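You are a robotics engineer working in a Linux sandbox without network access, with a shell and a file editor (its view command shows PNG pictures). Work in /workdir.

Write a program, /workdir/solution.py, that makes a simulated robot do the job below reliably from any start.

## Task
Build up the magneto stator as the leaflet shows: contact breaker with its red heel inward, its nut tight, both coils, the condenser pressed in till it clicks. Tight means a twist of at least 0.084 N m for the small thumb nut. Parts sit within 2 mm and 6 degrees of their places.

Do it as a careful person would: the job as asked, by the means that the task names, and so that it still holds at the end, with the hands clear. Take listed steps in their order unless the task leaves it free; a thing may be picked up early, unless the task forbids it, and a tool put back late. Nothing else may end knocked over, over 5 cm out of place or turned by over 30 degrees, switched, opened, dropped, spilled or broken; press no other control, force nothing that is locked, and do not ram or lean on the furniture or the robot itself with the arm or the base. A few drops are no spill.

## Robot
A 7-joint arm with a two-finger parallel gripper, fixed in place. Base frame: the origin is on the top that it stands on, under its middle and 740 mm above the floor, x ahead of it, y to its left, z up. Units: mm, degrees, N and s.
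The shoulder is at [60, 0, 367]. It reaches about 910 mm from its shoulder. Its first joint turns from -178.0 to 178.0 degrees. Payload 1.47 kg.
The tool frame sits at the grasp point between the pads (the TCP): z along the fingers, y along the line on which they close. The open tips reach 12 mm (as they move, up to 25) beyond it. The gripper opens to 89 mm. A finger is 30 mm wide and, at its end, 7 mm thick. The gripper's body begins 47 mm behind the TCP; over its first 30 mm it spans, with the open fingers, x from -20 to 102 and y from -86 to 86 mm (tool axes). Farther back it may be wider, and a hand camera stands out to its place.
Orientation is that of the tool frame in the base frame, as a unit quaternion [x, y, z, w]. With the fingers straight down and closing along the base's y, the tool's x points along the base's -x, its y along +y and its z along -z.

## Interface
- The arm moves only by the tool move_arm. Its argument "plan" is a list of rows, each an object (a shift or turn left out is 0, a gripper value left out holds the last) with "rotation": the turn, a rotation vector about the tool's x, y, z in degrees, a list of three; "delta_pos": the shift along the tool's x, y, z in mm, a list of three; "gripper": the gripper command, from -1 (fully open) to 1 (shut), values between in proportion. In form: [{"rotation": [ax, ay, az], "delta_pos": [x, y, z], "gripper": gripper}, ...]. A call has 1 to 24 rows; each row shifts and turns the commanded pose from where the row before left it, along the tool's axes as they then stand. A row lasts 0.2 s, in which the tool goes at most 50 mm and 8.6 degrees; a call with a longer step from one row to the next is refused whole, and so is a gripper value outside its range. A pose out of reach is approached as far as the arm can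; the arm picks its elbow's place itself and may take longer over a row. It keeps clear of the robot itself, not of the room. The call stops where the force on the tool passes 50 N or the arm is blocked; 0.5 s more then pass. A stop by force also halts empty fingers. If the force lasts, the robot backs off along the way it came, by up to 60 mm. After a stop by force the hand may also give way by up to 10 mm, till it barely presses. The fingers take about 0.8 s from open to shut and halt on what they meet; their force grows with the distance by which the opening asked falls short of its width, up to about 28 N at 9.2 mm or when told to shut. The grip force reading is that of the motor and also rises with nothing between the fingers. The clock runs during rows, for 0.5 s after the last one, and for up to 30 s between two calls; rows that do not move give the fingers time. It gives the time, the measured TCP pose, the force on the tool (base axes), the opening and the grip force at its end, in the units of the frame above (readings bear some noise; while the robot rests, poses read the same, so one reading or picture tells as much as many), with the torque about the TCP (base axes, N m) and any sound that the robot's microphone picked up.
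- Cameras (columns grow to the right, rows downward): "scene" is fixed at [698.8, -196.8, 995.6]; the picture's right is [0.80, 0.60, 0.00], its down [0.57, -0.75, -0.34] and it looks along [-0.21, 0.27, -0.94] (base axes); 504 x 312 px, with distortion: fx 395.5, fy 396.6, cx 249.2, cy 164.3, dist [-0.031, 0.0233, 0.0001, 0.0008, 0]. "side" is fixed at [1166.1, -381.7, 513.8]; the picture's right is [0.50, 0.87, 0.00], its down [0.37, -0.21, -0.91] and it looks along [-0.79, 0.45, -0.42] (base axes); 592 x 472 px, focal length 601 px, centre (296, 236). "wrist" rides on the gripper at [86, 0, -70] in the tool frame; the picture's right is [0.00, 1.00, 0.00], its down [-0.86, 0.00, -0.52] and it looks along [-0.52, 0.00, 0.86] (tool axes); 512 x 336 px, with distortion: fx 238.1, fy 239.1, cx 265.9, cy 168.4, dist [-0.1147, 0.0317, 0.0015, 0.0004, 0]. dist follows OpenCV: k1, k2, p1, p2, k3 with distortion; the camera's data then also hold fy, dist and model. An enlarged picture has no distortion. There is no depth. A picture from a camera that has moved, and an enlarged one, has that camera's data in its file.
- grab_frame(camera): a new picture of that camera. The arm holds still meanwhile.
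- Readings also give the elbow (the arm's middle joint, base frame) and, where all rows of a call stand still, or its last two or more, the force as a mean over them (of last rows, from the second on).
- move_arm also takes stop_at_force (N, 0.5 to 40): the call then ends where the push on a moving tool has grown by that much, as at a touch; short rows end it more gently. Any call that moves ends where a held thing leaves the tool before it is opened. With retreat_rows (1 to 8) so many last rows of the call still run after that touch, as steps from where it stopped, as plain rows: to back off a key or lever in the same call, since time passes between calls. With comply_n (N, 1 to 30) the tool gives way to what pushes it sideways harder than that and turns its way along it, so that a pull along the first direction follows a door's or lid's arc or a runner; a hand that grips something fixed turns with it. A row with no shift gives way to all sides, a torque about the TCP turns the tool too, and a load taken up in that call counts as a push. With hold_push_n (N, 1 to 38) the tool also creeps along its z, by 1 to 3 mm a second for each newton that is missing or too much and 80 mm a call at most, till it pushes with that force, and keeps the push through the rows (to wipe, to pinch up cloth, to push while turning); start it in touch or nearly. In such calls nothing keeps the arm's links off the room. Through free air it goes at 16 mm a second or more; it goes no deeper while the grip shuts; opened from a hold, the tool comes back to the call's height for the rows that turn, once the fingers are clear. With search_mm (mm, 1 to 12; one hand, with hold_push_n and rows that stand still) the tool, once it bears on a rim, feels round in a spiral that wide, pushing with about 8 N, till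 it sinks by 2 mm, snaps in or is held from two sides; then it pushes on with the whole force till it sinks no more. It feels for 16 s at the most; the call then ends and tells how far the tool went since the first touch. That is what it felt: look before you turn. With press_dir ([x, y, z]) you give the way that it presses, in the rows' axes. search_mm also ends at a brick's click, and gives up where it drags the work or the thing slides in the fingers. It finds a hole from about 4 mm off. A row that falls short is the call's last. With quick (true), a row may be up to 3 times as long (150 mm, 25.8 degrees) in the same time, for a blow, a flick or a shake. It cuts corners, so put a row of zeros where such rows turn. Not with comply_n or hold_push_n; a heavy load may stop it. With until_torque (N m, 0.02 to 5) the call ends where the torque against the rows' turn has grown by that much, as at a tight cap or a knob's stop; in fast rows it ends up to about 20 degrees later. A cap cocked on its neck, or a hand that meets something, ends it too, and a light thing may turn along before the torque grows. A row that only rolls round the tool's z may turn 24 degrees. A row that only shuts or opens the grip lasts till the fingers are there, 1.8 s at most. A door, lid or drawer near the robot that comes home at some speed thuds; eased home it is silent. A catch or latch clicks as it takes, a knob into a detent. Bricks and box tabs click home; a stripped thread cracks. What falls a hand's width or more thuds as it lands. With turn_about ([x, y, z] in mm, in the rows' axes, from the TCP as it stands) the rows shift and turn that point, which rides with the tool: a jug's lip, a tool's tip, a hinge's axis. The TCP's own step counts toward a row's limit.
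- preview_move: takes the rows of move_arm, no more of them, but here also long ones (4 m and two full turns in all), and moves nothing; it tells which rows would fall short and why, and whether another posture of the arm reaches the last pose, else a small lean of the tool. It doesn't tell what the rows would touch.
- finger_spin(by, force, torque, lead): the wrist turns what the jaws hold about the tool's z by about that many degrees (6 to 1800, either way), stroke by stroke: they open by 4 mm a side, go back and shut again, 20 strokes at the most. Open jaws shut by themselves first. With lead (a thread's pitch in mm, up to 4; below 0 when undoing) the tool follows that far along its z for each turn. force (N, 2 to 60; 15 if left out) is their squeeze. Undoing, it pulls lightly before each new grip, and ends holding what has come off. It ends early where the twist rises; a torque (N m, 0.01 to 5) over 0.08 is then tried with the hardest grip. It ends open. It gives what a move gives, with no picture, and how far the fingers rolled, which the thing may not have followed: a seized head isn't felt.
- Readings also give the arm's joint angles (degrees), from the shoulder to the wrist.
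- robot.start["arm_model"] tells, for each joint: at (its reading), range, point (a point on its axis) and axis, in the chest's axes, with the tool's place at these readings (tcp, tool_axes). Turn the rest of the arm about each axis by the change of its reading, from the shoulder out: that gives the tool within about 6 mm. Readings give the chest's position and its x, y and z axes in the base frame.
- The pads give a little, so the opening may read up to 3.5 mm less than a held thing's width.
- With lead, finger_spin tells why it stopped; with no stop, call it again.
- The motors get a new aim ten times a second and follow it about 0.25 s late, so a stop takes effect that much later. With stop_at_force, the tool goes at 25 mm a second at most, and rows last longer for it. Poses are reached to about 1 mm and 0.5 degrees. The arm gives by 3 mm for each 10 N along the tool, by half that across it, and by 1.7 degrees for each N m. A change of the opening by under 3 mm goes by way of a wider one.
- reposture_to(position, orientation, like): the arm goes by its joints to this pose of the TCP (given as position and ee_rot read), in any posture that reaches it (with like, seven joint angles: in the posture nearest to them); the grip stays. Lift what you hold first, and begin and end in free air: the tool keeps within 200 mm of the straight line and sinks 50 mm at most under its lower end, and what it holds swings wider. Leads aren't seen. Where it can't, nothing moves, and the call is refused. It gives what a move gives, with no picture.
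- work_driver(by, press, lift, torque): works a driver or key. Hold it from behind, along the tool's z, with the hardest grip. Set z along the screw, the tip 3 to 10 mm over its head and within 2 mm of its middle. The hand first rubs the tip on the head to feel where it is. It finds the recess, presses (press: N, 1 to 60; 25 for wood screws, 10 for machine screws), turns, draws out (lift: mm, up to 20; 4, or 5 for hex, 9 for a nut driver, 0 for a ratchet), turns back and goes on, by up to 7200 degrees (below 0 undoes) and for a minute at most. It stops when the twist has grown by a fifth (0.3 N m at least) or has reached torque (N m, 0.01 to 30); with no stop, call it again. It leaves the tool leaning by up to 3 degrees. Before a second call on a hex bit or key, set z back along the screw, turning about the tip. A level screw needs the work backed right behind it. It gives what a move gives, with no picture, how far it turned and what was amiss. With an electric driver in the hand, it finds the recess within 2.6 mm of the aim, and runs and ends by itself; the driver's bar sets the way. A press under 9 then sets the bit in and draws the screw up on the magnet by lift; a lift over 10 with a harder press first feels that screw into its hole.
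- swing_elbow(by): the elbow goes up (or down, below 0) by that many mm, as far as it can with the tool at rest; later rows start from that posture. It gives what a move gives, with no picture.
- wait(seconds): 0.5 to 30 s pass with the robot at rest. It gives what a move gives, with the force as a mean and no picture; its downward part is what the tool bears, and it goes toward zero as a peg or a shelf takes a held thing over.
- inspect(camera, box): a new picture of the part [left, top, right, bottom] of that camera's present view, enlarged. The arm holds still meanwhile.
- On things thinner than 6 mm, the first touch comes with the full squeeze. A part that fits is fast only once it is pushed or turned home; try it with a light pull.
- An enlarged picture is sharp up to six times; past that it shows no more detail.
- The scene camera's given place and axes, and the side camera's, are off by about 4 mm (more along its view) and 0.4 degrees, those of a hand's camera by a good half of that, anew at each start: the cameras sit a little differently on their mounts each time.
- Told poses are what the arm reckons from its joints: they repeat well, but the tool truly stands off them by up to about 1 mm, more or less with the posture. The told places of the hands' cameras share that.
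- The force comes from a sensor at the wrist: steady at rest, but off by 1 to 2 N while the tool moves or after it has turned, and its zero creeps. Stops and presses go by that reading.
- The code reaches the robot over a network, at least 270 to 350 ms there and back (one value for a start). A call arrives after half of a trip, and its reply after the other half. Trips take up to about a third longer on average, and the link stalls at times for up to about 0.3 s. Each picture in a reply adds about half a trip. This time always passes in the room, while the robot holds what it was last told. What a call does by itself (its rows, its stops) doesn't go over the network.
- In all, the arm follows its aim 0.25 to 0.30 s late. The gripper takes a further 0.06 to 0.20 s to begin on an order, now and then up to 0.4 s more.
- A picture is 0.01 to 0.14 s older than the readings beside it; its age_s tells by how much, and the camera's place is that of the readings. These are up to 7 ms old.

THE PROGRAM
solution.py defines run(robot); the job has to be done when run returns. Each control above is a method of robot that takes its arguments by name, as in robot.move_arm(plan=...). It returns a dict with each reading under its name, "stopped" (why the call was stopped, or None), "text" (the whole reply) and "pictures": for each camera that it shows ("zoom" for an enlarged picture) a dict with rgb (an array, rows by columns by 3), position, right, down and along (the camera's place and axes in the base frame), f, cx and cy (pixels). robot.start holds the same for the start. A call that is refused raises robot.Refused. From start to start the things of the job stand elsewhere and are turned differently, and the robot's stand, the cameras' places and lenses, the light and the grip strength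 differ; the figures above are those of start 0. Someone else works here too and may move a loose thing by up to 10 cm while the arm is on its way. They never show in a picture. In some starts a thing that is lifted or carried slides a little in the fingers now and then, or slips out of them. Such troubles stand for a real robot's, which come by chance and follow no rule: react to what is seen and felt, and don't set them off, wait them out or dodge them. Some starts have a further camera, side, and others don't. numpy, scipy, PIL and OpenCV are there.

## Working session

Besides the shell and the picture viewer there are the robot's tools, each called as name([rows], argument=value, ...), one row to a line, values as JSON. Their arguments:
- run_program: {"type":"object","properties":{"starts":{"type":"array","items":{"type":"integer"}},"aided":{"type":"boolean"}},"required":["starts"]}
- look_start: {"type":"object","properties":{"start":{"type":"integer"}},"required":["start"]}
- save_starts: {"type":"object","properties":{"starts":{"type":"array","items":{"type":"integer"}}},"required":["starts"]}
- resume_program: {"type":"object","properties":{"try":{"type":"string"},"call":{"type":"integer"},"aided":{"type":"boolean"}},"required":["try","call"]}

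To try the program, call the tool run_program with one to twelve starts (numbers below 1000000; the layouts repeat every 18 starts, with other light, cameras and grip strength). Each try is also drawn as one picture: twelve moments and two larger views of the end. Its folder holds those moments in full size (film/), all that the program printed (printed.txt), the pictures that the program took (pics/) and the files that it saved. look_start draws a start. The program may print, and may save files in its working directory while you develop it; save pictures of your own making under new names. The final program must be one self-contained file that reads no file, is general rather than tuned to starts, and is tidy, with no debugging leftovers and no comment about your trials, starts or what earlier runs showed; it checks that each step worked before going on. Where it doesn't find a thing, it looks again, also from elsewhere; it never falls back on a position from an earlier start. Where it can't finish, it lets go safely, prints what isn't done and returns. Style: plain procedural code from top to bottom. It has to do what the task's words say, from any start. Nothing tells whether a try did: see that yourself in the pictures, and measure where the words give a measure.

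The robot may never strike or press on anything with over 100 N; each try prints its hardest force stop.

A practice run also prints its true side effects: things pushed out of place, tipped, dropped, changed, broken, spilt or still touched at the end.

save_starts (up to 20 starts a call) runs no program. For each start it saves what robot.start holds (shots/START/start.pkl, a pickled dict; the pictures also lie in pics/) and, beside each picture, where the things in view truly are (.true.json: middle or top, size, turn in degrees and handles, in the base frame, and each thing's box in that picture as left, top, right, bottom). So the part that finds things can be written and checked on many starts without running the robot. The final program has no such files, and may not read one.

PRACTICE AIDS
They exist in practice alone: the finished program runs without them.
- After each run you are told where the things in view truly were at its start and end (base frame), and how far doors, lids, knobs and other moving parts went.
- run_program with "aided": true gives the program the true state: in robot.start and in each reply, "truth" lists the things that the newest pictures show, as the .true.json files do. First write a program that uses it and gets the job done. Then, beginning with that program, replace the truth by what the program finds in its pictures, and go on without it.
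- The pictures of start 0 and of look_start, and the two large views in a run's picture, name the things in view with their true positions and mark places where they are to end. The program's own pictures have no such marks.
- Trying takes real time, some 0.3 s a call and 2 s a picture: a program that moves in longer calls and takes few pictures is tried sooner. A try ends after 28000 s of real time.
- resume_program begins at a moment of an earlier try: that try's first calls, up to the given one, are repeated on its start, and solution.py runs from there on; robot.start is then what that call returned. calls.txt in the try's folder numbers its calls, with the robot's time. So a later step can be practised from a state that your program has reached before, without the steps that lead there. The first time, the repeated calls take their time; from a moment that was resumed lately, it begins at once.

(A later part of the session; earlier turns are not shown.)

```bash
cd /workdir; cat src/10_head.py src/20_models.py src/30_vision.py
```

```text
"""Builds up the magneto stator: breaker, thumb nut, condenser, ignition coil, lighting coil.

Lengths are in mm and angles in degrees. A pose is a 4 x 4 matrix. Each thing has a model of
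edges and coloured spots, which is searched for in a picture and then fitted to it.
"""
from types import SimpleNamespace

import cv2
import numpy as np
from scipy.optimize import least_squares
from scipy.spatial.transform import Rotation

inv = np.linalg.inv
norm = np.linalg.norm
UP = np.array([0.0, 0.0, 1.0])


# ---------------------------------------------------------------- geometry

def pose(at=(0, 0, 0), turn=(0, 0, 0)):
    """The pose with a given place and rotation vector."""
    result = np.eye(4)
    result[:3, :3] = Rotation.from_rotvec(np.radians(turn)).as_matrix()
    result[:3, 3] = at
    return result


def flat_pose(x, y, z, yaw=0.0):
    return pose((x, y, z), (0, 0, yaw))


def carry(frame, points):
    """Points given in a frame, as seen from outside it."""
    return np.asarray(points, float) @ frame[:3, :3].T + frame[:3, 3]


def turn_of(frame):
    return np.degrees(Rotation.from_matrix(frame[:3, :3]).as_rotvec())


def yaw_of(frame):
    return np.degrees(np.arctan2(frame[1, 0], frame[0, 0]))


def tilt_of(frame):
    return np.degrees(np.arccos(np.clip(frame[2, 2], -1, 1)))


def unit(vectors):
    return vectors / (norm(vectors, axis=-1, keepdims=True) + 1e-12)


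def ramp(value, zero, one):
    return np.clip((value - zero) / (one - zero), 0, 1)


def box_corners(low, high):
    return np.array([(x, y, z) for x in (low[0], high[0]) for y in (low[1], high[1]) for z in (low[2], high[2])], float)


# ---------------------------------------------------------------- models of the things

BLUE, GOLD, RED, GREY, DARK, WHITE, DULL = range(7)
NEAR, FAR = 1, -1
ANY, BRIGHTER, DARKER = (0, 0, 0), (0.7, 0.6, 0.3), (-0.58, -0.58, -0.58)
WARMER, COOLER, REDDER = (0.7, 0.1, -0.8), (-0.7, -0.1, 0.8), (0.8, -0.5, -0.3)


def edge(points, tangents, inside=ANY, weight=1.0, bulge=0.0, half=0):
    """Edge samples. Outlines run anticlockwise, and `inside` tells how the colour differs within.

    A sample with a bulge lies on a round thing's axis and stands for its silhouette.
    With `half`, an outline counts only on the side NEAR to the camera, or FAR from it.
    """
    rest = np.tile([bulge, weight, *inside, half], (len(points), 1))
    return np.hstack([points, unit(np.asarray(tangents, float)), rest])


def ring(x, y, z, radius, count, **look):
    angle = (np.arange(count) + 0.5) * 2 * np.pi / count
    c, s = np.cos(angle), np.sin(angle)
    return edge(np.c_[x + radius * c, y + radius * s, z + 0 * c], np.c_[-s, c, 0 * c], **look)


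def line(start, end, count, **look):
    start, end = np.array(start, float), np.array(end, float)
    share = (np.arange(count)[:, None] + 0.5) / count
    return edge(start + share * (end - start), np.tile(end - start, (count, 1)), **look)


def path(corners, z, spacing, **look):
    return np.vstack([line((*a, z), (*b, z), max(1, round(norm(np.subtract(b, a)) / spacing)), **look)
                      for a, b in zip(corners, corners[1:])])


def rectangle(half_x, half_y, z, spacing, corner, **look):
    corners = []
    for quarter, (x, y) in enumerate(((1, 1), (-1, 1), (-1, -1), (1, -1))):
        for angle in np.radians(90 * quarter + np.linspace(0, 90, 1 + round(1.6 * corner / spacing + 0.6))):
            corners.append((x * (half_x - corner) + corner * np.cos(angle), y * (half_y - corner) + corner * np.sin(angle)))
    return path(corners + corners[:1], z, spacing, **look)


def post(x, y, low, high, radius, count, **look):
    return np.vstack([line((x, y, low), (x, y, high), count, bulge=radius, **look),
                      line((x, y, high), (x, y, low), count, bulge=radius, **look)])


def spots(colour, z, places, share):
    """Places of one colour, which together have that share in a match."""
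    return np.array([(x, y, z, colour, share / len(places)) for x, y in places], float)


def circle(radius, count, x=0.0):
    return [(x + radius * np.cos(a), radius * np.sin(a)) for a in np.arange(count) * 2 * np.pi / count]


def mirrored(places):
    return [(sx * x, sy * y) for x, y in places for sx in (-1, 1) for sy in (-1, 1)]


def model(name, low, high, top, grain, period, edges, paint, rough=()):
    """`top` is the height of the main face, `grain` the search step, `period` the turn after which
    the thing looks the same (0 if round). Rough edges serve for the search but not for the fit."""
    return SimpleNamespace(name=name, low=np.array(low, float), high=np.array(high, float), top=top, grain=grain,
                           period=period, edges=np.vstack(edges), all_edges=np.vstack([*edges, *rough]),
                           paint=np.vstack(paint))


def coil_model(name, colour, other_colour):
    """The holes lie along x, and the straight side faces +y."""
    arc = [(46 * np.sin(a), 25 - 46 * np.cos(a)) for a in np.radians(np.linspace(26.8, 67.8, 12))]
    pole = [(20, -5.5), *arc, (20, 7.8)]
    edges = [ring(x, 0, 14.5, 2.25, 16, inside=DARKER, weight=1.5) for x in (-27, 27)]
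    for outline in (pole, [(-x, y) for x, y in pole[::-1]]):
        edges += [path(outline, 14.5, 2), path(outline, 5.5, 3, half=NEAR, weight=0.5)]
    flanges = [line((x, -9, 20.3), (x, 9, 20.3), 8) for x in (-16.4, 16.4)]
    winding = mirrored([(3, 2), (9, 2), (3, 6), (9, 6)])
    paint = [spots(colour, 19.5, winding, 0.3), spots(other_colour, 19.5, winding, -0.2),
             spots(GREY, 14.5, [(-33, 2), (33, 2), (-25, -7), (25, -7)], 0.1)]
    return model(name, (-42.5, -16, 0), (42.5, 10, 20), 14.5, 1.2, 360, edges, paint, flanges)


PLATE = model(
    "stator plate", (-65, -56, 0), (65, 56, 52), 31, 1.5, 360,
    [ring(0, 0, 30.85, 48.6, 120, inside=BRIGHTER), ring(-43, 0, 31.1, 3, 16, inside=WARMER, weight=2),
     ring(43, 0, 31.1, 3, 16, inside=WARMER, weight=2), ring(0, 0, 35.1, 7.87, 24, inside=DARKER),
     ring(0, 0, 35, 11.14, 24, weight=0.5), ring(0, 33, 39.05, 12.47, 32), ring(0, 33, 39.05, 10.48, 28),
     *[post(x, y, 41, 50, 2, 5) for x, y in mirrored([(25, 27)])]],
    [spots(BLUE, 14, mirrored([(58, 49), (58, 33), (42, 49)]), 0.25), spots(GREY, 31, circle(20, 8), 0.05),
     spots(DARK, 35, circle(3, 4), 0.05), spots(GOLD, 31, circle(1, 3, -43), 0.08),
     spots(RED, 31, circle(1, 3, 43), 0.08)],
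    [rectangle(64.5, 55.5, 14, 6, 3, inside=COOLER)])
BREAKER = model(
    "contact breaker", (-15, -8.5, 0), (15, 16, 10), 10, 0.6, 360,
    [rectangle(14.95, 7.46, 10, 1.2, 3), ring(-9, 0, 10, 2.25, 20, inside=DARKER), ring(8, 0, 10, 2.45, 20, inside=DARKER),
     rectangle(14.95, 7.46, 0, 1.2, 3, half=NEAR, weight=0.7),
     path([(-0.7, 9), (-3, 15.9), (-5.9, 15.9), (-8.2, 9)], 9.55, 1.5)],
    [spots(RED, 9.5, [(-4.5, 10), (-4.5, 12), (-4.5, 14), (-6, 11), (-3, 11)], 0.3),
     spots(GREY, 10, mirrored([(3, 4), (12, 4)]), 0.1)])
NUT = model(
    "thumb nut", (-6.5, -6.5, 0), (6.5, 6.5, 21), 21, 0.3, 0,
    [ring(0, 0, 20.57, 2.25, 24, inside=DARKER, half=FAR), ring(0, 0, 21, 2.66, 24), ring(0, 0, 21, 5.29, 40),
     post(0, 0, 7, 19, 6.58, 10, inside=WARMER), ring(0, 0, 0.3, 5.83, 24, inside=WARMER, half=NEAR)],
    [spots(GOLD, 21, circle(4, 8), 0.2), spots(GOLD, 10, circle(2, 4), 0.15), spots(DARK, 21, circle(0.7, 3), 0.1)])
CONDENSER = model(
    "condenser", (-9, -9, 0), (9, 9, 28), 25.6, 0.4, 0,
    [ring(0, 0, 25.62, 7.55, 48, inside=DARKER, half=FAR), ring(0, 0, 24.95, 7.55, 48, inside=DARKER, half=NEAR),
     ring(0, 0, 27.56, 2.45, 24, inside=WARMER, half=FAR), ring(0, 0, 25.62, 2.45, 24, inside=WARMER, half=NEAR),
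     ring(0, 0, 24.95, 8.45, 32, weight=0.5, half=NEAR), ring(0, 0, 24.3, 9.05, 40, weight=0.5),
     post(0, 0, 3, 22, 9.05, 12), ring(0, 0, 0.96, 9.05, 32, half=NEAR)],
    [spots(GOLD, 28, circle(0.8, 3), 0.2), spots(DARK, 25.6, circle(5.3, 8), 0.15), spots(GREY, 25.6, circle(6, 8), 0.1)])
IGNITION = coil_model("ignition coil", GOLD, RED)
LIGHTING = coil_model("lighting coil", RED, GOLD)
BOARD = model(
    "board", (-100, -85, 0), (100, 85, 20), 20, 4.0, 180,
    [rectangle(100, 85, 20, 10, 4, inside=BRIGHTER)],
    [spots(WHITE, 20, mirrored([(88, 73), (88, 25), (45, 73), (0, 73), (45, 25)]), 0.3),
     spots(DULL, 20, mirrored([(116, 60), (116, 20), (75, 101), (25, 101)]), 0.25)])


# The leaflet leans back from its lower edge, which runs along x. Only its lower row of pictures is modelled.
LEAFLET_FACE = pose(turn=(61, 0, 0))
LEAFLET = model(
    "leaflet", (-210, 0, 0), (210, 193, 265), 0, 6.0, 360,
    [path([(-210, 90), (-210, 0), (210, 0), (210, 90)], 0, 10, inside=BRIGHTER)],
    [spots(WHITE, 0, [(x, 10) for x in range(-190, 191, 38)] + [(x, 118) for x in (-155, -55, 45)], 0.25),
     spots(DULL, 0, [(x, -22) for x in range(-190, 191, 38)], 0.1), spots(GREY, 0, [(-150, 60), (-50, 60)], 0.1),
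     spots(DARK, 0, [(20, 62), (75, 55), (118, 40), (185, 40), (118, 95), (185, 95)], 0.15)])
for table in (LEAFLET.all_edges[:, :3], LEAFLET.all_edges[:, 3:6], LEAFLET.paint[:, :3]):
    table[:] = carry(LEAFLET_FACE, table)

# Where each part belongs on the plate, whose x points to the orange dot and whose y to the socket.
SEATS = {BREAKER.name: flat_pose(0, -31, 31), NUT.name: flat_pose(8, -31, 41), CONDENSER.name: flat_pose(0, 33, 31),
         IGNITION.name: flat_pose(-25, 0, 32, -90), LIGHTING.name: flat_pose(25, 0, 32, 90)}
# How high over its seat each part first meets the plate, and how high the finger tips must stay there.
ENTRIES = {BREAKER.name: (18, 36), NUT.name: (8, 53.5), CONDENSER.name: (8, 41),
           IGNITION.name: (14.5, 36), LIGHTING.name: (14.5, 36)}
# Each part's width between the pads, and the place on it for the middle of the finger tips.
GRIPS = {BREAKER.name: (24, (-2, 4, 2.5)), NUT.name: (13, (0, 0, 13)), CONDENSER.name: (18, (0, 0, 13)),
         IGNITION.name: (20, (0, 0, 6.5)), LIGHTING.name: (20, (0, 0, 6.5))}


# ---------------------------------------------------------------- seeing

def make_view(picture, mount=np.eye(4), blocks=()):
    """A picture with its camera. Blocks are boxes (pose, low, high) that hide what is behind them."""
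    camera = np.eye(4)
    camera[:3] = np.column_stack([picture[key] for key in ("right", "down", "along", "position")])
    camera[:3, :3] = Rotation.from_matrix(camera[:3, :3]).as_matrix()
    return SimpleNamespace(rgb=cv2.GaussianBlur(np.asarray(picture["rgb"], np.float32), (0, 0), 0.7),
                           pose=camera @ mount, blocks=list(blocks), dist=picture.get("dist"),
                           focal=np.array([picture["f"], picture.get("fy", picture["f"])]),
                           centre=np.array([picture["cx"], picture["cy"]]))


def project(view, points):
    local = (points - view.pose[:3, 3]) @ view.pose[:3, :3]
    ray = local[..., :2] / np.maximum(local[..., 2:], 1.0)
    if view.dist is not None:
        r2 = np.minimum((ray ** 2).sum(-1, keepdims=True), 3.0)
        ray = ray * (1 + view.dist[0] * r2 + view.dist[1] * r2 ** 2)
    return ray * view.focal + view.centre


def in_sight(view, points):
    """Which points are within the picture and not behind a block."""
    pixels = project(view, points)
    seen = ((pixels > 2) & (pixels < np.array(view.rgb.shape[1::-1]) - 3)).all(-1)
    for frame, low, high in view.blocks:
        eye = carry(inv(frame), view.pose[:3, 3])
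        way = carry(inv(frame), points) - eye + 1e-9
        a, b = (low - eye) / way, (high - eye) / way
        enter, leave = np.minimum(a, b).max(-1), np.maximum(a, b).min(-1)
        seen &= ~((enter < leave) & (enter < 1) & (leave > 0))
    return seen


def pixel_size(view, point):
    return (point - view.pose[:3, 3]) @ view.pose[:3, 2] / view.focal[0]


def placed_edges(view, edges, frame):
    """Points and tangents of a model's edges in the base frame, and which of them face the camera."""
    points, tangents = carry(frame, edges[:, :3]), edges[:, 3:6] @ frame[:3, :3].T
    to_eye = view.pose[:3, 3] - points
    points = points + edges[:, 6:7] * unit(np.cross(tangents, to_eye))
    facing = (edges[:, 11] == 0) | (edges[:, 11] * (np.cross(tangents, frame[:3, 2]) * unit(to_eye)).sum(1) > 0.1)
    return points, tangents, facing


def feature_maps(rgb, seen, width):
    """Per pixel: the strength of an edge in each of 12 directions, then the likeness to each colour."""
    log = np.log(rgb + 15)
    gx, gy = (cv2.Sobel(log, cv2.CV_32F, *order, scale=0.125) for order in ((1, 0), (0, 1)))
    along, across, power = (cv2.GaussianBlur(part.mean(2), (0, 0), 0.6)
                            for part in (gx * gx - gy * gy, 2 * gx * gy, gx * gx + gy * gy))
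    gain = 1 / (power + 0.03 ** 2)
    maps = [gain * (along * np.cos(a) + across * np.sin(a)) for a in np.arange(12) * np.pi / 6]
    log = np.log(rgb + 6)
    ruddy, sallow, light = log[..., 0] - log[..., 1], log[..., 1] - log[..., 2], log.mean(2)
    weight = seen.astype(np.float32) + 1e-4
    contrast = light - cv2.blur(light * weight, (width, width)) / cv2.blur(weight, (width, width))
    grey = ramp(np.maximum(abs(ruddy) * 1.3, abs(sallow)), 0.4, 0.22)
    white = grey * ramp(contrast, -0.05, 0.15)
    maps += [ramp(ruddy + sallow, -0.02, -0.2), ramp(sallow, 0.35, 0.65) * ramp(ruddy, 0.55, 0.35),
             ramp(ruddy, 0.25, 0.42), grey, ramp(contrast, -0.1, -0.5), white, 1 - white]
    return np.stack(maps).astype(np.float32) * cv2.erode(seen.astype(np.float32), np.ones((3, 3)))


def scan(view, thing, frames, reach, grain=None, count=1):
    """Slides a model, in each of the given poses, up to `reach` along its main face.

    Gives the best places as (score, pose); the score is 1 for a perfect match.
    """
    plane = frames[0] @ flat_pose(0, 0, thing.top)
    pixel = pixel_size(view, plane[:3, 3])
    step = max(grain or thing.grain, 0.8 * pixel)
    eye = carry(inv(plane), view.pose[:3, 3])

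    def on_plane(points):
        points = carry(inv(plane), points)
        return (eye[:2] + (points[:, :2] - eye[:2]) * eye[2] / (eye[2] - points[:, 2:])) / step

    edges, templates = thing.all_edges, []
    for frame in frames:
        points, tangents, facing = placed_edges(view, edges, frame)
        places = on_plane(points[facing])
        way = on_plane((points + 0.1 * tangents)[facing]) - places
        direction = np.round(np.arctan2(way[:, 0], -way[:, 1]) * 12 / np.pi) % 12
        weights = edges[facing, 7] / edges[facing, 7].sum() * (1 - thing.paint[:, 4].clip(0).sum())
        places = np.round(np.vstack([places, on_plane(carry(frame, thing.paint[:, :3]))])).astype(int)
        templates.append((places, np.r_[direction, 12 + thing.paint[:, 3]].astype(int), np.r_[weights, thing.paint[:, 4]]))

    slide, rim = int(np.ceil(reach / step)), max(abs(places).max() for places, _, _ in templates)
    ticks = np.arange(-slide - rim, slide + rim + 1) * step
    grid = carry(plane, np.dstack([*np.meshgrid(ticks, ticks), np.zeros((len(ticks),) * 2)]))
    rgb = cv2.GaussianBlur(view.rgb, (0, 0), 0.4 * step / pixel) if step > 1.5 * pixel else view.rgb
    flat = cv2.remap(rgb, project(view, grid).astype(np.float32), None, cv2.INTER_LINEAR, borderMode=cv2.BORDER_REPLICATE)
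    maps = feature_maps(flat, in_sight(view, grid), 3 * rim)

    size = 2 * slide + 1
    best, which = np.full((size, size), -1, np.float32), np.zeros((size, size), int)
    for index, (places, channels, weights) in enumerate(templates):
        score = np.zeros((size, size), np.float32)
        for (x, y), channel, weight in zip((places + rim).tolist(), channels.tolist(), weights.tolist()):
            score += weight * maps[channel, y:y + size, x:x + size]
        which[score > best] = index
        best = np.maximum(best, score)
    found = []
    for _ in range(count):
        y, x = np.unravel_index(best.argmax(), best.shape)
        shift = plane[:3, :2] @ ((x - slide) * step, (y - slide) * step)
        found.append((float(best[y, x]), pose(shift) @ frames[which[y, x]]))
        cv2.circle(best, (int(x), int(y)), int(rim), -1, -1)
    return found


def find_edges(view, edges, frame, width):
    """Looks across each edge in sight, about `width` pixels either way, for its place in the picture."""
    points, tangents, facing = placed_edges(view, edges, frame)
    use = facing & in_sight(view, points)
    if use.sum() < 12:
        return None
    points, tangents, inside = points[use], tangents[use], edges[use, 8:11]
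    pixels = project(view, points)
    way = unit(project(view, points + 0.1 * tangents) - pixels)
    normals = np.c_[way[:, 1], -way[:, 0]]
    offsets = np.arange(-round(4 * width) - 3, round(4 * width) + 4) / 2
    places = pixels[:, None] + normals[:, None] * offsets[:, None]
    profile = sum(cv2.remap(view.rgb, (places + side * way[:, None]).astype(np.float32), None, cv2.INTER_LINEAR,
                            borderMode=cv2.BORDER_REPLICATE) for side in (-1, 0, 1)) / 3
    change = profile[:, 4:] - profile[:, :-4]
    signed = np.maximum((change * inside[:, None]).sum(2), 0)
    strength = np.where(inside.any(1)[:, None], signed, norm(change, axis=2)) / (profile.mean((1, 2))[:, None] + 30)
    left, middle, right, offsets = strength[:, :-2], strength[:, 1:-1], strength[:, 2:], offsets[3:-3]
    trust = middle ** 2 / (middle ** 2 + 0.08 ** 2) * ((middle >= left) & (middle > right))
    pick = (np.arange(len(points)), (trust * middle ** 0.3 * np.exp(-0.5 * (offsets / width) ** 2)).argmax(1))
    bend = np.minimum(left[pick] - 2 * middle[pick] + right[pick], -1e-6)
    miss = offsets[pick[1]] + np.clip(0.25 * (left[pick] - right[pick]) / bend, -0.25, 0.25)
    return SimpleNamespace(use=use, points=points, pixels=pixels, normals=normals, miss=miss, trust=trust[pick])


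def fit(view, thing, frame, prior, spread, reach):
    """Fits a model's edges to the picture, starting within `reach` of them.

    `spread` tells how far (x, y, z, then turns, in the thing's axes) it may well be from `prior`.
    Gives the share of the edges in sight that were found, and the pose.
    """
    pivot = flat_pose(0, 0, thing.top)
    pixel = pixel_size(view, carry(frame, pivot[:3, 3]))
    finest = max(1.5, 0.2 / pixel)
    stiffness = 1 / np.array(spread, float) ** 2
    for width in [*np.geomspace(max(reach / pixel, finest), finest, 5), finest, finest]:
        found = find_edges(view, thing.edges, frame, width)
        if found is None:
            return 0.0, frame
        arms, axes = found.points - carry(frame, pivot[:3, 3]), frame[:3, :3].T
        motions = [*axes, *[np.cross(np.radians(axis), arms) for axis in axes]]
        slope = np.column_stack([((project(view, found.points + 0.01 * motion) - found.pixels) * found.normals).sum(1)
                                 for motion in motions]) / 0.01
        gap = inv(frame @ pivot) @ prior @ pivot
        pull, move, weight = stiffness * np.r_[gap[:3, 3], turn_of(gap)], np.zeros(6), thing.edges[found.use, 7]
        for _ in range(4):
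            heed = weight * found.trust / (1 + ((found.miss - slope @ move) / (0.4 * width)) ** 2) * (1.2 / width) ** 2
            move = np.linalg.solve(slope.T * heed @ slope + np.diag(stiffness), slope.T * heed @ found.miss + pull)
        frame = frame @ pivot @ pose(move[:3], move[3:]) @ inv(pivot)
    near = abs(found.miss - slope @ move) < 0.75 * finest
    return float((weight * found.trust * near).sum() / weight.sum()), frame


def turned(frame, thing, yaws=None):
    """A pose in the given turns about its z, or in all that look different."""
    yaws = range(0, thing.period, 5) if yaws is None else yaws
    return [frame @ flat_pose(0, 0, 0, yaw) for yaw in (yaws if thing.period else [0])]


def match(view, thing, frames, reach, spread):
    """Searches for a thing and fits it. Gives the quality of the match, from 0 to 1, and the pose."""
    best = (0.0, frames[0])
    for score, rough in scan(view, thing, frames, reach, count=1 + 2 * (reach > 40)):
        closer = scan(view, thing, turned(rough, thing, (0, -1, 1, -2, 2, -3, 3)), 2 * thing.grain, thing.grain / 2.5)[0][1]
        share, frame = fit(view, thing, closer, closer, spread, thing.grain / 2)
        visible = in_sight(view, carry(frame, thing.all_edges[:, :3])).mean()
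        quality = min(share, score / max(visible, 0.3))
        if quality > best[0]:
            best = (quality, frame)
    return best
```

```bash
cd /workdir; cat src/40_arm.py src/50_find.py
```

```text
# ---------------------------------------------------------------- the arm

# What is known in this run: the last reply, the commanded pose, where things lie, what is held.
now = SimpleNamespace()

DOWN = pose(turn=(180, 0, 0))
FULLY_OPEN = 88.8


class Trouble(Exception):
    """A step did not work, and may be tried again."""


def command(name, **arguments):
    try:
        now.reply = getattr(now.robot, name)(**arguments)
    except now.robot.Refused as refusal:
        raise Trouble(f"{name} was refused: {refusal}")
    return now.reply


def tool():
    """The measured pose of the tool."""
    frame = pose(now.reply["position"])
    frame[:3, :3] = Rotation.from_quat(now.reply["ee_rot"]).as_matrix()
    return frame


def raised(frame, height):
    return pose((0, 0, height)) @ frame


def tip_reach(opening):
    """How far the finger tips stand beyond the TCP."""
    return np.interp(opening, (0, 20, 31, 45, 60, 75, FULLY_OPEN), (24.5, 25, 24.5, 23, 20.5, 16.5, 12))


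def swing(goal, joints):
    """Takes the tool to a pose by its joints. Tells whether it got there unstopped."""
    stopped = command("reposture_to", position=goal[:3, 3].tolist(), like=list(map(float, joints)),
                      orientation=Rotation.from_matrix(goal[:3, :3]).as_quat().tolist())["stopped"]
    command("wait", seconds=0.5)
    now.aim = tool() if stopped else goal
    return not stopped


def glide(goal, step=40.0, **options):
    """Takes the tool straight to a pose in rows of at most `step`. Tells whether it got there unstopped."""
    start, way, turn = now.aim, goal[:3, 3] - now.aim[:3, 3], turn_of(inv(now.aim) @ goal)
    count = int(np.ceil(max(norm(way) / step, norm(turn) / 6, 1)))
    rows = [{"delta_pos": ((start @ pose(turn=turn * i / count))[:3, :3].T @ way / count).tolist(),
             "rotation": (turn / count).tolist()} for i in range(count)]
    now.aim = goal
    for first in range(0, count, 24):
        reply = command("move_arm", plan=rows[first:first + 24], **options)
        if reply["stopped"]:
            share = (tool()[:3, 3] - start[:3, 3]) @ way / max(way @ way, 0.01)
            now.aim = pose(share * way) @ start @ pose(turn=np.clip(share, 0, 1) * turn)
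            return False
        if "out of reach" in reply["text"]:
            swing(tool(), reply["joint angles"])
            return False
    return True


def set_fingers(opening):
    """Opens to that width, or shuts with the full force at 0. Gives the opening reached."""
    command("move_arm", plan=[{"gripper": float(np.clip(1 - 2 * opening / FULLY_OPEN, -1, 1))}, {}, {}])
    return now.reply["opening"]


def chain(joints):
    """The tool's pose at these joint angles, and each joint's axis and a point on it."""
    arm, frame, axes, points = now.arm, now.chest, [], []
    for angle, axis, point in zip(joints - np.array(arm["at"]), unit(np.array(arm["axis"])), np.array(arm["point"])):
        axes.append(frame[:3, :3] @ axis)
        points.append(carry(frame, point))
        turn = np.eye(4)
        turn[:3, :3] = cv2.Rodrigues(np.radians(angle) * axis)[0]
        turn[:3, 3] = point - turn[:3, :3] @ point
        frame = frame @ turn
    end = pose(arm["tcp"])
    end[:3, :3] = np.array(arm["tool_axes"]).T
    return frame @ end, np.array(axes), np.array(points)


def posture(goal):
    """Joint angles for a pose with the elbow up and no joint near its end, or None."""
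    away = goal[:2, 3] - now.shoulder[:2]
    bearing, out = np.degrees(np.arctan2(away[1], away[0])), ramp(norm(away), 200, 700)
    free, ranges = [0, 1, 3, 4, 5, 6], np.array(now.arm["range"])
    for swivel in (0, 15, -15):
        joints = np.array([bearing, 55 * out, swivel, 165 - 95 * out, 0, 20 + 30 * out, bearing - yaw_of(goal)])
        for _ in range(20):
            frame, axes, points = chain(joints)
            error = np.r_[goal[:3, 3] - frame[:3, 3], 5 * turn_of(goal @ inv(frame))]
            if norm(error) < 0.5:
                break
            slope = np.hstack([np.radians(np.cross(axes, frame[:3, 3] - points)), 5 * axes])[free].T
            joints[free] += np.clip(np.linalg.solve(slope.T @ slope + 0.01 * np.eye(6), slope.T @ error), -20, 20)
        joints[6] = (joints[6] + 180) % 360 - 180
        within = (joints > ranges[:, 0] + 3) & (joints < ranges[:, 1] - 3)
        if norm(error) >= 0.5 or joints[3] < 40 or not within[:6].all():
            return None
        if within[6]:
            return joints
    return None


# ---------------------------------------------------------------- keeping clear

def box_points(low, high, spacing):
    ticks = [np.linspace(a, b, int(np.ceil((b - a) / spacing)) + 1) for a, b in zip(low, high)]
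    points = np.stack(np.meshgrid(*ticks), -1).reshape(-1, 3)
    return points[((points == low) | (points == high)).any(1)]


def finger_boxes(opening):
    """Both fingers, each as a thin tip, a thicker middle and its links, in the tool's axes."""
    tip, inner = tip_reach(opening), opening / 2
    boxes = []
    for thickness, low, high in ((8, tip - 5, tip), (13, -5, tip - 5), (18, -25, -5)):
        boxes += [(np.array([-15, inner, low]), np.array([15, inner + thickness, high])),
                  (np.array([-15, -inner - thickness, low]), np.array([15, -inner, high]))]
    return boxes


def hand_points(opening):
    links = 66 + max(0, opening - 31) * 0.35
    body = [((-15, -links, -60), (15, links, -33)), ((-27, -51, -100), (27, 51, -47)), ((-45, -51, -280), (45, 51, -100)),
            ((-57, -17, -120), (0, 17, -80)), ((20, -22, -125), (105, 22, -55))]
    return np.vstack([box_points(low, high, 6) for low, high in finger_boxes(opening)]
                     + [box_points(low, high, 16) for low, high in body])


def obstacles(without=()):
    """Boxes as (pose, low, high, rounding about z, the gap to keep)."""
    base = np.eye(4)
    boxes = [(base, (-135, -130, 0), (135, 220, 100), 0, 8), (base, (60, 0, 0), (60, 0, 420), 65, 15),
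             (base, (-100, 180, 0), (-100, 180, 1000), 40, 15)]
    for thing, frame in now.lies.values():
        if thing is LEAFLET:
            boxes.append((frame @ LEAFLET_FACE, (-215, 0, -60), (215, 305, 0), 0, 25))
        elif thing.name not in without:
            boxes.append((frame, thing.low, thing.high, 0, 5))
    return boxes


def crowding(points, boxes):
    """By how much the points fall short of the gap to keep, at the worst."""
    worst = 0.0
    for frame, low, high, rounding, gap in boxes:
        local = carry(inv(frame), points)
        outside = np.maximum(low - local, local - high)
        beside = norm(np.maximum(outside[:, :2], 0), axis=1) + np.minimum(outside[:, :2].max(1), 0) - rounding
        worst = max(worst, gap - np.maximum(beside, outside[:, 2]).min())
    return worst


def travel(goal):
    """Takes the tool through free air to a pose, over a higher way where the direct one is not clear."""
    points, without = hand_points(now.reply["opening"]), ()
    if now.held:
        thing, in_hand = now.held
        points, without = np.vstack([points, carry(in_hand, box_points(thing.low, thing.high, 8))]), [thing.name]
    boxes = obstacles(without)
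    allowed = 1 + max(crowding(carry(end, points), boxes) for end in (now.aim, goal))
    for height in (0, 40, 100, 180, 260):
        start, end = (frame @ pose((0, 0, -max(0, min(height, 340 - frame[2, 3])))) for frame in (now.aim, goal))
        first, last = posture(start) if height else np.array(now.reply["joint angles"]), posture(end)
        if first is None or last is None:
            continue
        way = [chain(first + share * (last - first))[0] for share in np.linspace(0, 1, 25)]
        if max(crowding(carry(frame, points), boxes) for frame in way) <= allowed:
            break
    else:
        raise Trouble("no clear way")
    if (height and not glide(start)) or not swing(end, last) or (height and not glide(goal)):
        raise Trouble("stopped on the way")


# ---------------------------------------------------------------- finding things

PARTS = (BREAKER, NUT, CONDENSER, IGNITION, LIGHTING)
GOOD = 0.48
LYING = (20, 20, 0.8, 0.5, 0.5, 20)


def lies(thing):
    return now.lies[thing.name][1]


def remember(thing, frame):
    now.lies[thing.name] = (thing, flat_pose(*frame[:3, 3], yaw_of(frame) if thing.period else 0))


def look(camera, thing=None, frame=None, margin=0.0):
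    """A new picture, enlarged on a thing if one is given."""
    lens = now.lenses[camera]
    mount = now.mount if camera == "wrist" else np.eye(4)
    if camera == "wrist":
        lens.pose = tool() @ now.camera @ mount
    low, high = np.zeros(2), np.array(lens.rgb.shape[1::-1])
    if thing:
        grown = (margin, margin, 0)
        pixels = project(lens, carry(frame, box_corners(thing.low - grown, thing.high + grown))).clip(low, high)
        half = np.clip(max(np.ptp(pixels, axis=0) / high), 1 / 6, 1) * high / 2
        middle = np.clip((pixels.min(0) + pixels.max(0)) / 2, half, high - half)
        low, high = middle - half, middle + half
    picture = now.robot.inspect(camera=camera, box=[int(round(v)) for v in (*low, *high)])["pictures"]["zoom"]
    gap = max(now.reply["opening"], GRIPS[now.held[0].name][0] + 1.5 if now.held else 0)
    blocks = [(tool(), *box) for box in finger_boxes(gap)] + [(tool(), np.array([-27, -70, -250]), np.array([27, 70, -40]))]
    if now.held and now.held[0] is not thing:
        blocks.append((tool() @ now.held[1], now.held[0].low, now.held[0].high))
    if thing is PLATE:
        blocks += [(frame @ SEATS[part.name], part.low + (0, 0, 1), part.high) for part in now.done]
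    return make_view(picture, mount, blocks)


def spot(view, thing, near, reach):
    """Looks in a picture for a thing that lies within `reach` of a pose, and remembers it if it is there."""
    quality, frame = match(view, thing, turned(near, thing), reach, LYING)
    note("spot", thing.name, reach, quality, vec(inv(near) @ frame))
    if quality > GOOD:
        remember(thing, frame)
    return quality > GOOD


def look_around(camera):
    """Looks with one camera for the plate, the leaflet and, on the boards, the parts, where not yet found."""
    wide = look(camera)
    eye, along = wide.pose[:3, 3], wide.pose[:3, 2]
    middle = flat_pose(*(eye - along * eye[2] / along[2])[:2], 0)
    if PLATE.name not in now.lies:
        for _, rough in scan(wide, PLATE, turned(middle, PLATE, range(0, 180, 10)), 600, 4, 2):
            if spot(look(camera, PLATE, rough, 30), PLATE, rough, 25):
                break
    if PLATE.name in now.lies and LEAFLET.name not in now.lies:
        for _, rough in scan(wide, LEAFLET, turned(lies(PLATE), LEAFLET), 450, count=2):
            score, frame = scan(wide, LEAFLET, turned(rough, LEAFLET, range(-6, 7, 2)), 50, 4)[0]
            note("leaflet", score, vec(frame))
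            if score > 0.85:
                remember(LEAFLET, frame)
                break
    missing = [part for part in PARTS if part.name not in now.lies]
    boards = [board for score, board in scan(wide, BOARD, turned(middle, BOARD), 600, 5, 2) if score > 0.6 and missing]
    views = [look(camera, BOARD, board, 25) for board in boards]
    for part in missing:
        height = 27 if part is BREAKER else 20
        matches = [match(view, part, turned(raised(board, height), part), 125, LYING) for view, board in zip(views, boards)]
        quality, frame = max(matches, key=lambda found: found[0], default=(0, None))
        note("board", part.name, quality, frame is not None and vec(frame))
        taken = [lies(other) for other in PARTS if other.name in now.lies]
        if quality > (0.66 if part is BREAKER else 0.56 if part is CONDENSER else GOOD):
            if all(norm(frame[:2, 3] - place[:2, 3]) > 14 for place in taken):
                remember(part, frame)


def vantage(x, y, height, yaw):
    """A pose for looking down near a place, drawn in to where the arm reaches with ease."""
    away = np.array([x, y]) - now.shoulder[:2]
    x, y = now.shoulder[:2] + unit(away) * np.clip(norm(away), 280, 620)
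    return flat_pose(x, y, height, np.degrees(np.arctan2(away[1], away[0])) + yaw) @ DOWN


def survey(wanted):
    """Looks from one place after another till the wanted things are found."""
    scene = now.lenses["scene"].pose
    middle = scene[:2, 3] - scene[:2, 2] * scene[2, 3] / scene[2, 2]
    look_around("scene")
    for yaw, aside in ((90, 0), (-90, 0), (0, -40), (0, 40), (160, -25), (160, 25)):
        if all(thing.name in now.lies for thing in wanted):
            return
        centre = lies(PLATE)[:2, 3] if PLATE.name in now.lies else middle
        x, y, _ = carry(pose(now.shoulder, (0, 0, aside)), np.r_[centre - now.shoulder[:2], 0])
        if now.aim[2, 3] < 339:
            glide(raised(now.aim, min(60, 340 - now.aim[2, 3])))
        travel(vantage(x, y, 340, yaw))
        look_around("wrist")
        if not all(thing.name in now.lies for thing in wanted):
            look_around("scene")


def search_for(thing):
    """Finds again a thing that is not where it was: from here, from higher up, then all over the table."""
    last = now.lies.pop(thing.name)[1]
    heights = [0] if thing is PLATE else [20, 0] + [27] * (thing is BREAKER)
    for yaw in (None, 0, 120, -120):
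        if yaw is not None:
            travel(vantage(*last[:2, 3], 220, yaw))
        view = look("wrist") if yaw is None else look("wrist", thing, last, 130)
        if any(spot(view, thing, flat_pose(*last[:2, 3], height), 130) for height in heights):
            return
    survey([thing])
    if thing.name not in now.lies:
        raise Trouble(f"the {thing.name} is not to be seen")


def measure(thing, reach):
    """Measures a thing closely. Tells whether it was within `reach` of where it was last seen."""
    return spot(look("wrist", thing, lies(thing), max(0, reach - 15) if thing is PLATE else reach), thing, lies(thing), reach)


def calibrate():
    """Finds how the hand's camera truly sits, from three views of the plate round the tool's axis."""
    cameras, seen = [], []
    for yaw in (-120, 0, 120):
        travel(vantage(*lies(PLATE)[:2, 3], 105, yaw))
        view = look("wrist", PLATE, lies(PLATE), 8)
        quality, frame = match(view, PLATE, turned(lies(PLATE), PLATE), 25, (20, 20, 3, 0.7, 0.7, 20))
        if quality < GOOD:
            search_for(PLATE)
            raise Trouble("the plate has moved")
        now.lies[PLATE.name] = (PLATE, flat_pose(*frame[:2, 3], 0, yaw_of(frame)))
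        cameras.append(view.pose @ inv(now.mount))
        seen.append(inv(view.pose) @ frame)
    marks = np.array([(x, y, 36) for x, y in circle(30, 4)])

    def misses(values):
        mount, plate = pose(values[:3], values[3:6]), lies(PLATE) @ flat_pose(*values[6:8], 0, values[8])
        gaps = [carry(camera @ mount @ local, marks) - carry(plate, marks) for camera, local in zip(cameras, seen)]
        return np.r_[np.ravel(gaps) / 0.4, values[:3] / 2.5, values[3:6] / 0.25]

    best = least_squares(misses, np.zeros(9))
    note("mount", best.x[:6], abs(best.fun[:-6]).max() * 0.4)
    if abs(best.fun).max() > 4:
        raise Trouble("the views of the plate disagree")
    now.mount = pose(best.x[:3], best.x[3:6])
    remember(PLATE, cameras[-1] @ now.mount @ seen[-1])
```

```bash
cd /workdir; cat src/60_job.py src/90_dev.py; cat dev.py show.py truth.py
```

```text
# ---------------------------------------------------------------- handling the parts

HOVER = 55
SPARE = 12
NUT_TWIST = 0.125
NUT_PITCH = 0.7


def plan_grip(thing):
    """The best pose of the tool for gripping a part: upright if it can be, and clear of everything."""
    (width, place), where = GRIPS[thing.name], lies(thing)
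    hand, load = hand_points(width + SPARE), carry(where, box_points(thing.low, thing.high, 8))
    boxes, best = obstacles([thing.name]), (np.inf, None)
    rolls = (0, 5, -5, 10, -10, 15, -15) if thing.period else (0,)
    leans = sorted((abs(pitch) + 2.5 * abs(roll), pitch, roll) for pitch in range(-28, 29, 4) for roll in rolls)
    for strain, pitch, roll in leans:
        if strain >= best[0]:
            break
        for yaw in range(0, 360, 180 if thing.period else 15):
            grip = pose(place, (0, 0, yaw)) @ pose(turn=(roll, pitch, 0)) @ DOWN @ pose((0, 0, -tip_reach(width)))
            at = where @ grip
            above = at @ pose((0, 0, -HOVER))
            joints = posture(at)
            if joints is None or posture(above) is None:
                continue
            if thing.period and posture(lies(PLATE) @ SEATS[thing.name] @ grip) is None:
                continue
            points = np.vstack([carry(at, hand), carry(above, hand), load + above[:3, 3] - at[:3, 3]])
            cost = strain + 6 * crowding(points, boxes) + abs(joints[6] - now.reply["joint angles"][6]) / 90
            if cost < best[0]:
                best = (cost, at)
    if best[1] is None:
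        raise Trouble(f"the {thing.name} is out of reach")
    note("grip", thing.name, best[0], tilt_of(best[1] @ DOWN), posture(best[1]))
    return best[1]


def hover_over(thing):
    """Goes over a part and measures it and its neighbours. Gives the pose for gripping it."""
    if thing.name not in now.lies:
        survey([thing])
    if thing.name not in now.lies:
        raise Trouble(f"the {thing.name} is not to be seen")
    set_fingers(60)
    at = plan_grip(thing)
    for _ in range(5):
        travel(at @ pose((0, 0, -HOVER)))
        view = look("wrist", thing, lies(thing), 75)
        for other in PARTS:
            if other.name not in [part.name for part in (thing, *now.done)] and other.name in now.lies and norm(lies(other)[:2, 3] - at[:2, 3]) < 90:
                spot(view, other, lies(other), 22)
        if spot(view, thing, lies(thing), 25) and measure(thing, 3):
            before, at = at, plan_grip(thing)
            if norm(at[:3, 3] - before[:3, 3]) < 8 and norm(turn_of(inv(before) @ at)) < 10:
                return at
        else:
            search_for(thing)
            at = plan_grip(thing)
    raise Trouble(f"the {thing.name} does not stay put")


def check_hold():
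    """Measures how the held part sits in the fingers, as it may have slid. Raises if it is gone."""
    thing, in_hand = now.held
    expected = tool() @ in_hand
    if abs(now.reply["opening"] - GRIPS[thing.name][0]) > 3:
        raise Trouble(f"the {thing.name} is not in the fingers")
    view = look("wrist", thing, expected, 4)
    closer = scan(view, thing, [expected], 2, thing.grain / 2.5)[0][1]
    share, frame = fit(view, thing, closer, expected, (1.5, 1, 0.5, 1.5, 1, 1.5), thing.grain / 2)
    pivot = flat_pose(0, 0, thing.top)
    slid = [expected @ pivot @ pose((0, 0, drop), (0, pitch, 0)) @ inv(pivot)
            for drop in (0, -2, -4, -6, 2) for pitch in (0, -5, 5, -10, 10, -16, 16)]
    other = scan(view, thing, slid, 8, thing.grain / 1.5)[0][1]
    for _ in range(2):
        other_share, other = fit(view, thing, other, other, (3, 1, 3, 1.5, 4, 1.5), thing.grain / 2)
    note("held", thing.name, share, vec(inv(expected) @ frame), other_share, vec(inv(expected) @ other))
    if other_share > share + 0.05:
        share, frame = other_share, other
    if share < GOOD:
        raise Trouble(f"the {thing.name} sits badly in the fingers")
    now.held = (thing, inv(tool()) @ frame)


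def pick_up(thing):
    at = hover_over(thing)
    where = lies(thing) if thing.period else flat_pose(*lies(thing)[:3, 3], yaw_of(at))
    set_fingers(GRIPS[thing.name][0] + SPARE)
    if not (glide(at @ pose((0, 0, -24))) and glide(at, 5, stop_at_force=8)):
        raise Trouble(f"something is in the way of gripping the {thing.name}")
    set_fingers(0)
    now.held = (thing, inv(tool()) @ where)
    check_hold()
    glide(at @ pose((0, 0, -HOVER)), 12)
    check_hold()


def seat_of(thing):
    return lies(PLATE) @ SEATS[thing.name]


def over_seat(height):
    """The pose of the tool that has the held part `height` over its seat."""
    thing, in_hand = now.held
    return raised(seat_of(thing), height) @ flat_pose(0, 0, 0, now.seat_yaw) @ inv(in_hand)


def off_seat():
    """How far the held part is from its seat, along the base's axes."""
    thing, in_hand = now.held
    return (tool() @ in_hand)[:3, 3] - seat_of(thing)[:3, 3]


def bring(thing):
    """Carries the held part to just over its seat, and measures it and the plate there."""
    carrying, entry = 78 - SEATS[thing.name][2, 3], ENTRIES[thing.name][0]
    for _ in range(5):
        for now.seat_yaw in (0,) if thing.period else (0, 180):
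            if posture(over_seat(carrying)) is not None:
                break
        travel(over_seat(carrying))
        check_hold()
        if not measure(PLATE, 20):
            search_for(PLATE)
        elif norm(off_seat()[:2]) < 8 and norm(turn_of(inv(now.aim) @ over_seat(carrying))) < 20:
            glide(over_seat(carrying))
            glide(over_seat(entry + 5), 8, stop_at_force=8)
            check_hold()
            if measure(PLATE, 4):
                return
            glide(over_seat(carrying), 8)
    raise Trouble("the plate does not stay put")


def slip_on(thing, lowest, push):
    """Lowers the held part onto its pins, or into its socket, giving way to what it meets.

    Ends at `lowest` over the seat, or where it bears with `push`. Gives the height reached.
    """
    entry, floor = ENTRIES[thing.name]
    tips = carry(over_seat(0), (0, 0, tip_reach(GRIPS[thing.name][0])))[2] - lies(PLATE)[2, 3]
    lowest, trim = max(lowest, floor - tips), np.zeros(3)
    for height in entry + np.array([4, 3, 2, 1.3, 0.7]):
        glide(pose(trim) @ over_seat(height), 1, stop_at_force=push)
        trim[:2] -= 0.7 * off_seat()[:2]
        note("AL", height, off_seat(), now.reply["wrist_force"])
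    rest = np.array(now.reply["wrist_force"])
    while True:
        height -= 1 if off_seat()[2] > entry - 5 else 3
        free = glide(pose(trim) @ over_seat(max(height, lowest - 4)), 0.5 if height > entry - 6 else 1, stop_at_force=push)
        force = now.reply["wrist_force"] - rest
        trim[:2] += np.clip(force[:2] / 8, -0.4, 0.4) * (norm(force[:2]) > 0.7)
        note("ST", height, off_seat(), force, trim, free)
        if off_seat()[2] < lowest + 0.5 or force[2] > push or not free or height < lowest - 4:
            return off_seat()[2]
        height = max(height, min(lowest + 3, height + 2)) if force[2] < 1.5 and height < lowest + 3 else height


def let_go():
    """Opens the fingers a little and lifts them clear."""
    thing, in_hand = now.held
    remember(thing, tool() @ in_hand)
    set_fingers(GRIPS[thing.name][0] + 6)
    now.held = None
    glide(now.aim @ pose((0, 0, -45)), 15)


def seated(thing):
    """Looks whether a part sits home on the plate."""
    if not measure(PLATE, 10):
        search_for(PLATE)
        return False
    seat = seat_of(thing)
    view = look("wrist", thing, seat, 4)
    quality, frame = match(view, thing, [raised(seat, height) for height in (0, 2, 4)], 3, (3, 3, 2, 1, 1, 3))
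    off = inv(seat) @ frame
    note("seated", thing.name, quality, vec(off))
    return quality > 0.4 and norm(off[:2, 3]) < 1.7 and abs(off[2, 3]) < 1.6


def screw_down():
    """Turns the nut, which stands on its stud, till it is tight."""
    height = off_seat()[2]
    set_fingers(20)
    now.held = None
    for _ in range(6):
        seat = seat_of(NUT)
        glide(flat_pose(*seat[:2, 3], seat[2, 3] + max(height, 0) + 13.5 + tip_reach(13), yaw_of(now.aim)) @ DOWN, 2)
        reply = command("finger_spin", by=float(np.clip(height / NUT_PITCH * 360 + 300, 400, 1500)), force=15, torque=NUT_TWIST, lead=NUT_PITCH)
        tight = "twist" in (reply["stopped"] or "")
        command("wait", seconds=0.5)
        now.aim = tool()
        quality, frame = match(look("wrist", NUT, seat, 4), NUT, [raised(seat, height) for height in (0, 2, 4)], 4, (3, 3, 2, 1, 1, 3))
        height = frame[2, 3] - seat[2, 3]
        note("nut", quality, vec(inv(seat) @ frame), tight)
        if tight:
            break
    glide(raised(now.aim, 45), 15)


def mount(thing):
    pick_up(thing)
    bring(thing)
    if thing is NUT:
        slip_on(thing, 3, 5)
        screw_down()
    else:
        slip_on(thing, -3 if thing is CONDENSER else 0, 14)
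        glide(raised(now.aim, max(0, off_seat()[2] - (now.aim @ now.held[1])[2, 3] + seat_of(thing)[2, 3] - 0.5)))
        let_go()
    seated(thing)
    now.lies[thing.name] = (thing, seat_of(thing))
    now.done.append(thing)


def run(robot):
    now.__dict__.clear()
    now.robot, now.reply, now.arm = robot, robot.start, robot.start["arm_model"]
    now.chest = pose(robot.start["chest position"])
    now.shoulder = carry(now.chest, now.arm["point"][0])
    now.aim, now.held, now.done, now.lies, now.mount = tool(), None, [], {}, np.eye(4)
    now.lenses = {camera: make_view(robot.start["pictures"][camera]) for camera in ("scene", "wrist")}
    now.camera = inv(tool()) @ now.lenses["wrist"].pose
    glide(raised(now.aim, max(0, 340 - now.aim[2, 3])))
    survey([PLATE, LEAFLET, *PARTS])
    travel(vantage(*lies(PLATE)[:2, 3], 340, -120))
    for _ in range(4):
        try:
            calibrate()
            break
        except Trouble as trouble:
            note("TROUBLE", trouble)
    for thing in PARTS:
        try:
            mount(thing)
        except Trouble as trouble:
            note("TROUBLE", trouble)
            look("wrist"); look("scene")
            if now.held: look("wrist", now.held[0], tool() @ now.held[1], 20)
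            print(trouble)
            return
    glide(raised(now.aim, 100))

# ================================================================ development only
import pickle as _pickle, time as _time, traceback as _tb, re as _re
np.set_printoptions(precision=2, suppress=True, linewidth=200)
_log, _fits, _views = [], [], []
def vec(T): return np.r_[T[:3, 3], turn_of(T)]
def note(*a): _log.append('[v%d] ' % (len(_views) - 1) + ' '.join('%.2f' % v if isinstance(v, float) else str(v) for v in a))
_command = command
def command(name, **k):
    r = _command(name, **k)
    extra = ' / '.join(l for l in r['text'].split('\n') if not _re.match(r'(time|position|ee_rot|wrist_force|ft_torque|opening|finger_force|joint angles|elbow|chest \w+|truth|joints allow.*|mean force|stopped.*):', l))[:420]
    _log.append('  > %s%s t%.0f p%s F%s Tz%s op%.1f/%.0f %s %s' % (name[:6], len(k.get('plan', '')) or '', r['time'], r['position'], r['wrist_force'], r['ft_torque'][2], r['opening'], r['finger_force'], r['stopped'] or '', extra))
    return r
_make_view = make_view
def make_view(picture, *a, **k):
    v = _make_view(picture, *a, **k); v.index = len(_views)
    _views.append(dict(pic=picture, pose=v.pose.copy(), blocks=v.blocks, tool=tool(), held=now.held and (now.held[0].name, now.held[1]), opening=now.reply['opening'], truth=now.reply.get('truth')))
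    return v
_fit = fit
def fit(view, thing, frame, prior, *a):
    r = _fit(view, thing, frame, prior, *a); _fits.append((view.index, thing.name, r[1], r[0], prior)); return r
_run = run
def run(robot):
    t0 = _time.process_time(); w0 = _time.time()
    try: _run(robot)
    except Exception: _log.append(_tb.format_exc()); print(_tb.format_exc()[-500:])
    open('dev.txt', 'w').write('\n'.join(_log) + '\ncpu %.1f wall %.0f\n' % (_time.process_time() - t0, _time.time() - w0)); _pickle.dump(dict(views=_views, fits=_fits), open('dev.pkl', 'wb'))
import glob,pickle,time,cv2,numpy as np
from truth import *
for f in sorted(glob.glob('/workdir/src/[1-8]*.py')): exec(compile(open(f).read(),f,'exec'))
np.set_printoptions(precision=2,suppress=True,linewidth=170)
NAMES={'stator plate':PLATE,'contact breaker':BREAKER,'small thumb nut':NUT,'condenser':CONDENSER,'ignition coil':IGNITION,'lighting coil':LIGHTING}
def true_pose(t):
    n=t['name']; c=t['centre']; z=t['foot_top_z'][0]
    if 'coil' in n: return flat_pose(c[0],c[1],z,t['yaw']+90)@flat_pose(0,3,0)
    if n=='contact breaker': return flat_pose(c[0],c[1],z,t['yaw'])@flat_pose(0,-4,0)
    return flat_pose(c[0],c[1],z,t['yaw'])
def draw(view,items,k=1,txt=''):
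    im=cv2.resize(np.clip(view.rgb,0,255).astype(np.uint8)[...,::-1].copy(),None,fx=k,fy=k,interpolation=cv2.INTER_CUBIC)
    for thing,T in items:
        p,t,f=placed_edges(view,thing.all_edges,T); s=in_sight(view,p)
        for u,ok in zip((project(view,p[f])+.5)*k-.5,s[f]):
            if abs(u).max()<5000: cv2.circle(im,tuple(int(v) for v in np.round(u*8)),6,(0,255,0) if ok else (0,0,255),-1,cv2.LINE_AA,3)
    cv2.putText(im,txt,(3,14),0,.45,(255,0,255),1); return im
def sheet(ims,cols,name='my/a.png'):
    h=max(i.shape[0] for i in ims); w=max(i.shape[1] for i in ims); o=[]
    for i in ims: z=np.zeros((h,w,3),np.uint8); z[:i.shape[0],:i.shape[1]]=i; o.append(z)
    while len(o)%cols: o.append(0*o[0])
    cv2.imwrite(name,np.vstack([np.hstack(o[i:i+cols]) for i in range(0,len(o),cols)]))
def vec(T): return np.r_[T[:3,3],turn_of(T)]
# show.py run fit-indices... : draws fits of a run
import sys
from dev import *
MOD={m.name:m for m in (PLATE,BREAKER,NUT,CONDENSER,IGNITION,LIGHTING,BOARD,LEAFLET)}
def load(run): return pickle.load(open(glob.glob('/workdir/runs/%s/dev.pkl'%run)[0],'rb'))
def getview(D,i):
    d=D['views'][i]; v=make_view(d['pic'],blocks=d['blocks']); v.pose=d['pose']; return v
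if __name__=='__main__':
    D=load(sys.argv[1]); ims=[]
    for a in sys.argv[2:]:
        if ':' in a: r,a=a.split(':'); D=load(r)
        if a[0]=='v': ims.append(draw(getview(D,int(a[1:])),[],1,a)); continue
        best={}
        for i,n,T,q,_ in D['fits']:
            if i==int(a) and q>=best.get(n,(0,))[0]: best[n]=(q,T)
        ims.append(draw(getview(D,int(a)),[(MOD[n],T) for n,(q,T) in best.items()],1,a+' '+' '.join('%s %.2f'%(n[:6],q) for n,(q,T) in best.items())))
    sheet(ims,3)
import pickle,glob,json
LEAF={0:(435,336,2),1:(533,512,-10),2:(505,516,-9),3:(400,437,2),4:(431,327,0),5:(645,384,8),6:(531,307,10),7:(502,330,-88),8:(72,595,49),9:(456,359,3),10:(398,427,2),11:(452,427,-6),12:(360,493,0),13:(475,310,-9),14:(661,-56,-127),15:(449,331,-3),16:(665,-159,-38),17:(426,422,-6)}
def things(i):
    d={}
    for f in glob.glob(f'shots/{i%18}/pics/*.true.json'):
        for t in json.load(open(f))['things']: d[t['name']]=t
    return d
def log(i): return pickle.load(open(glob.glob(f'runs/00[67]_start{i}/log.pkl')[0],'rb'))
```

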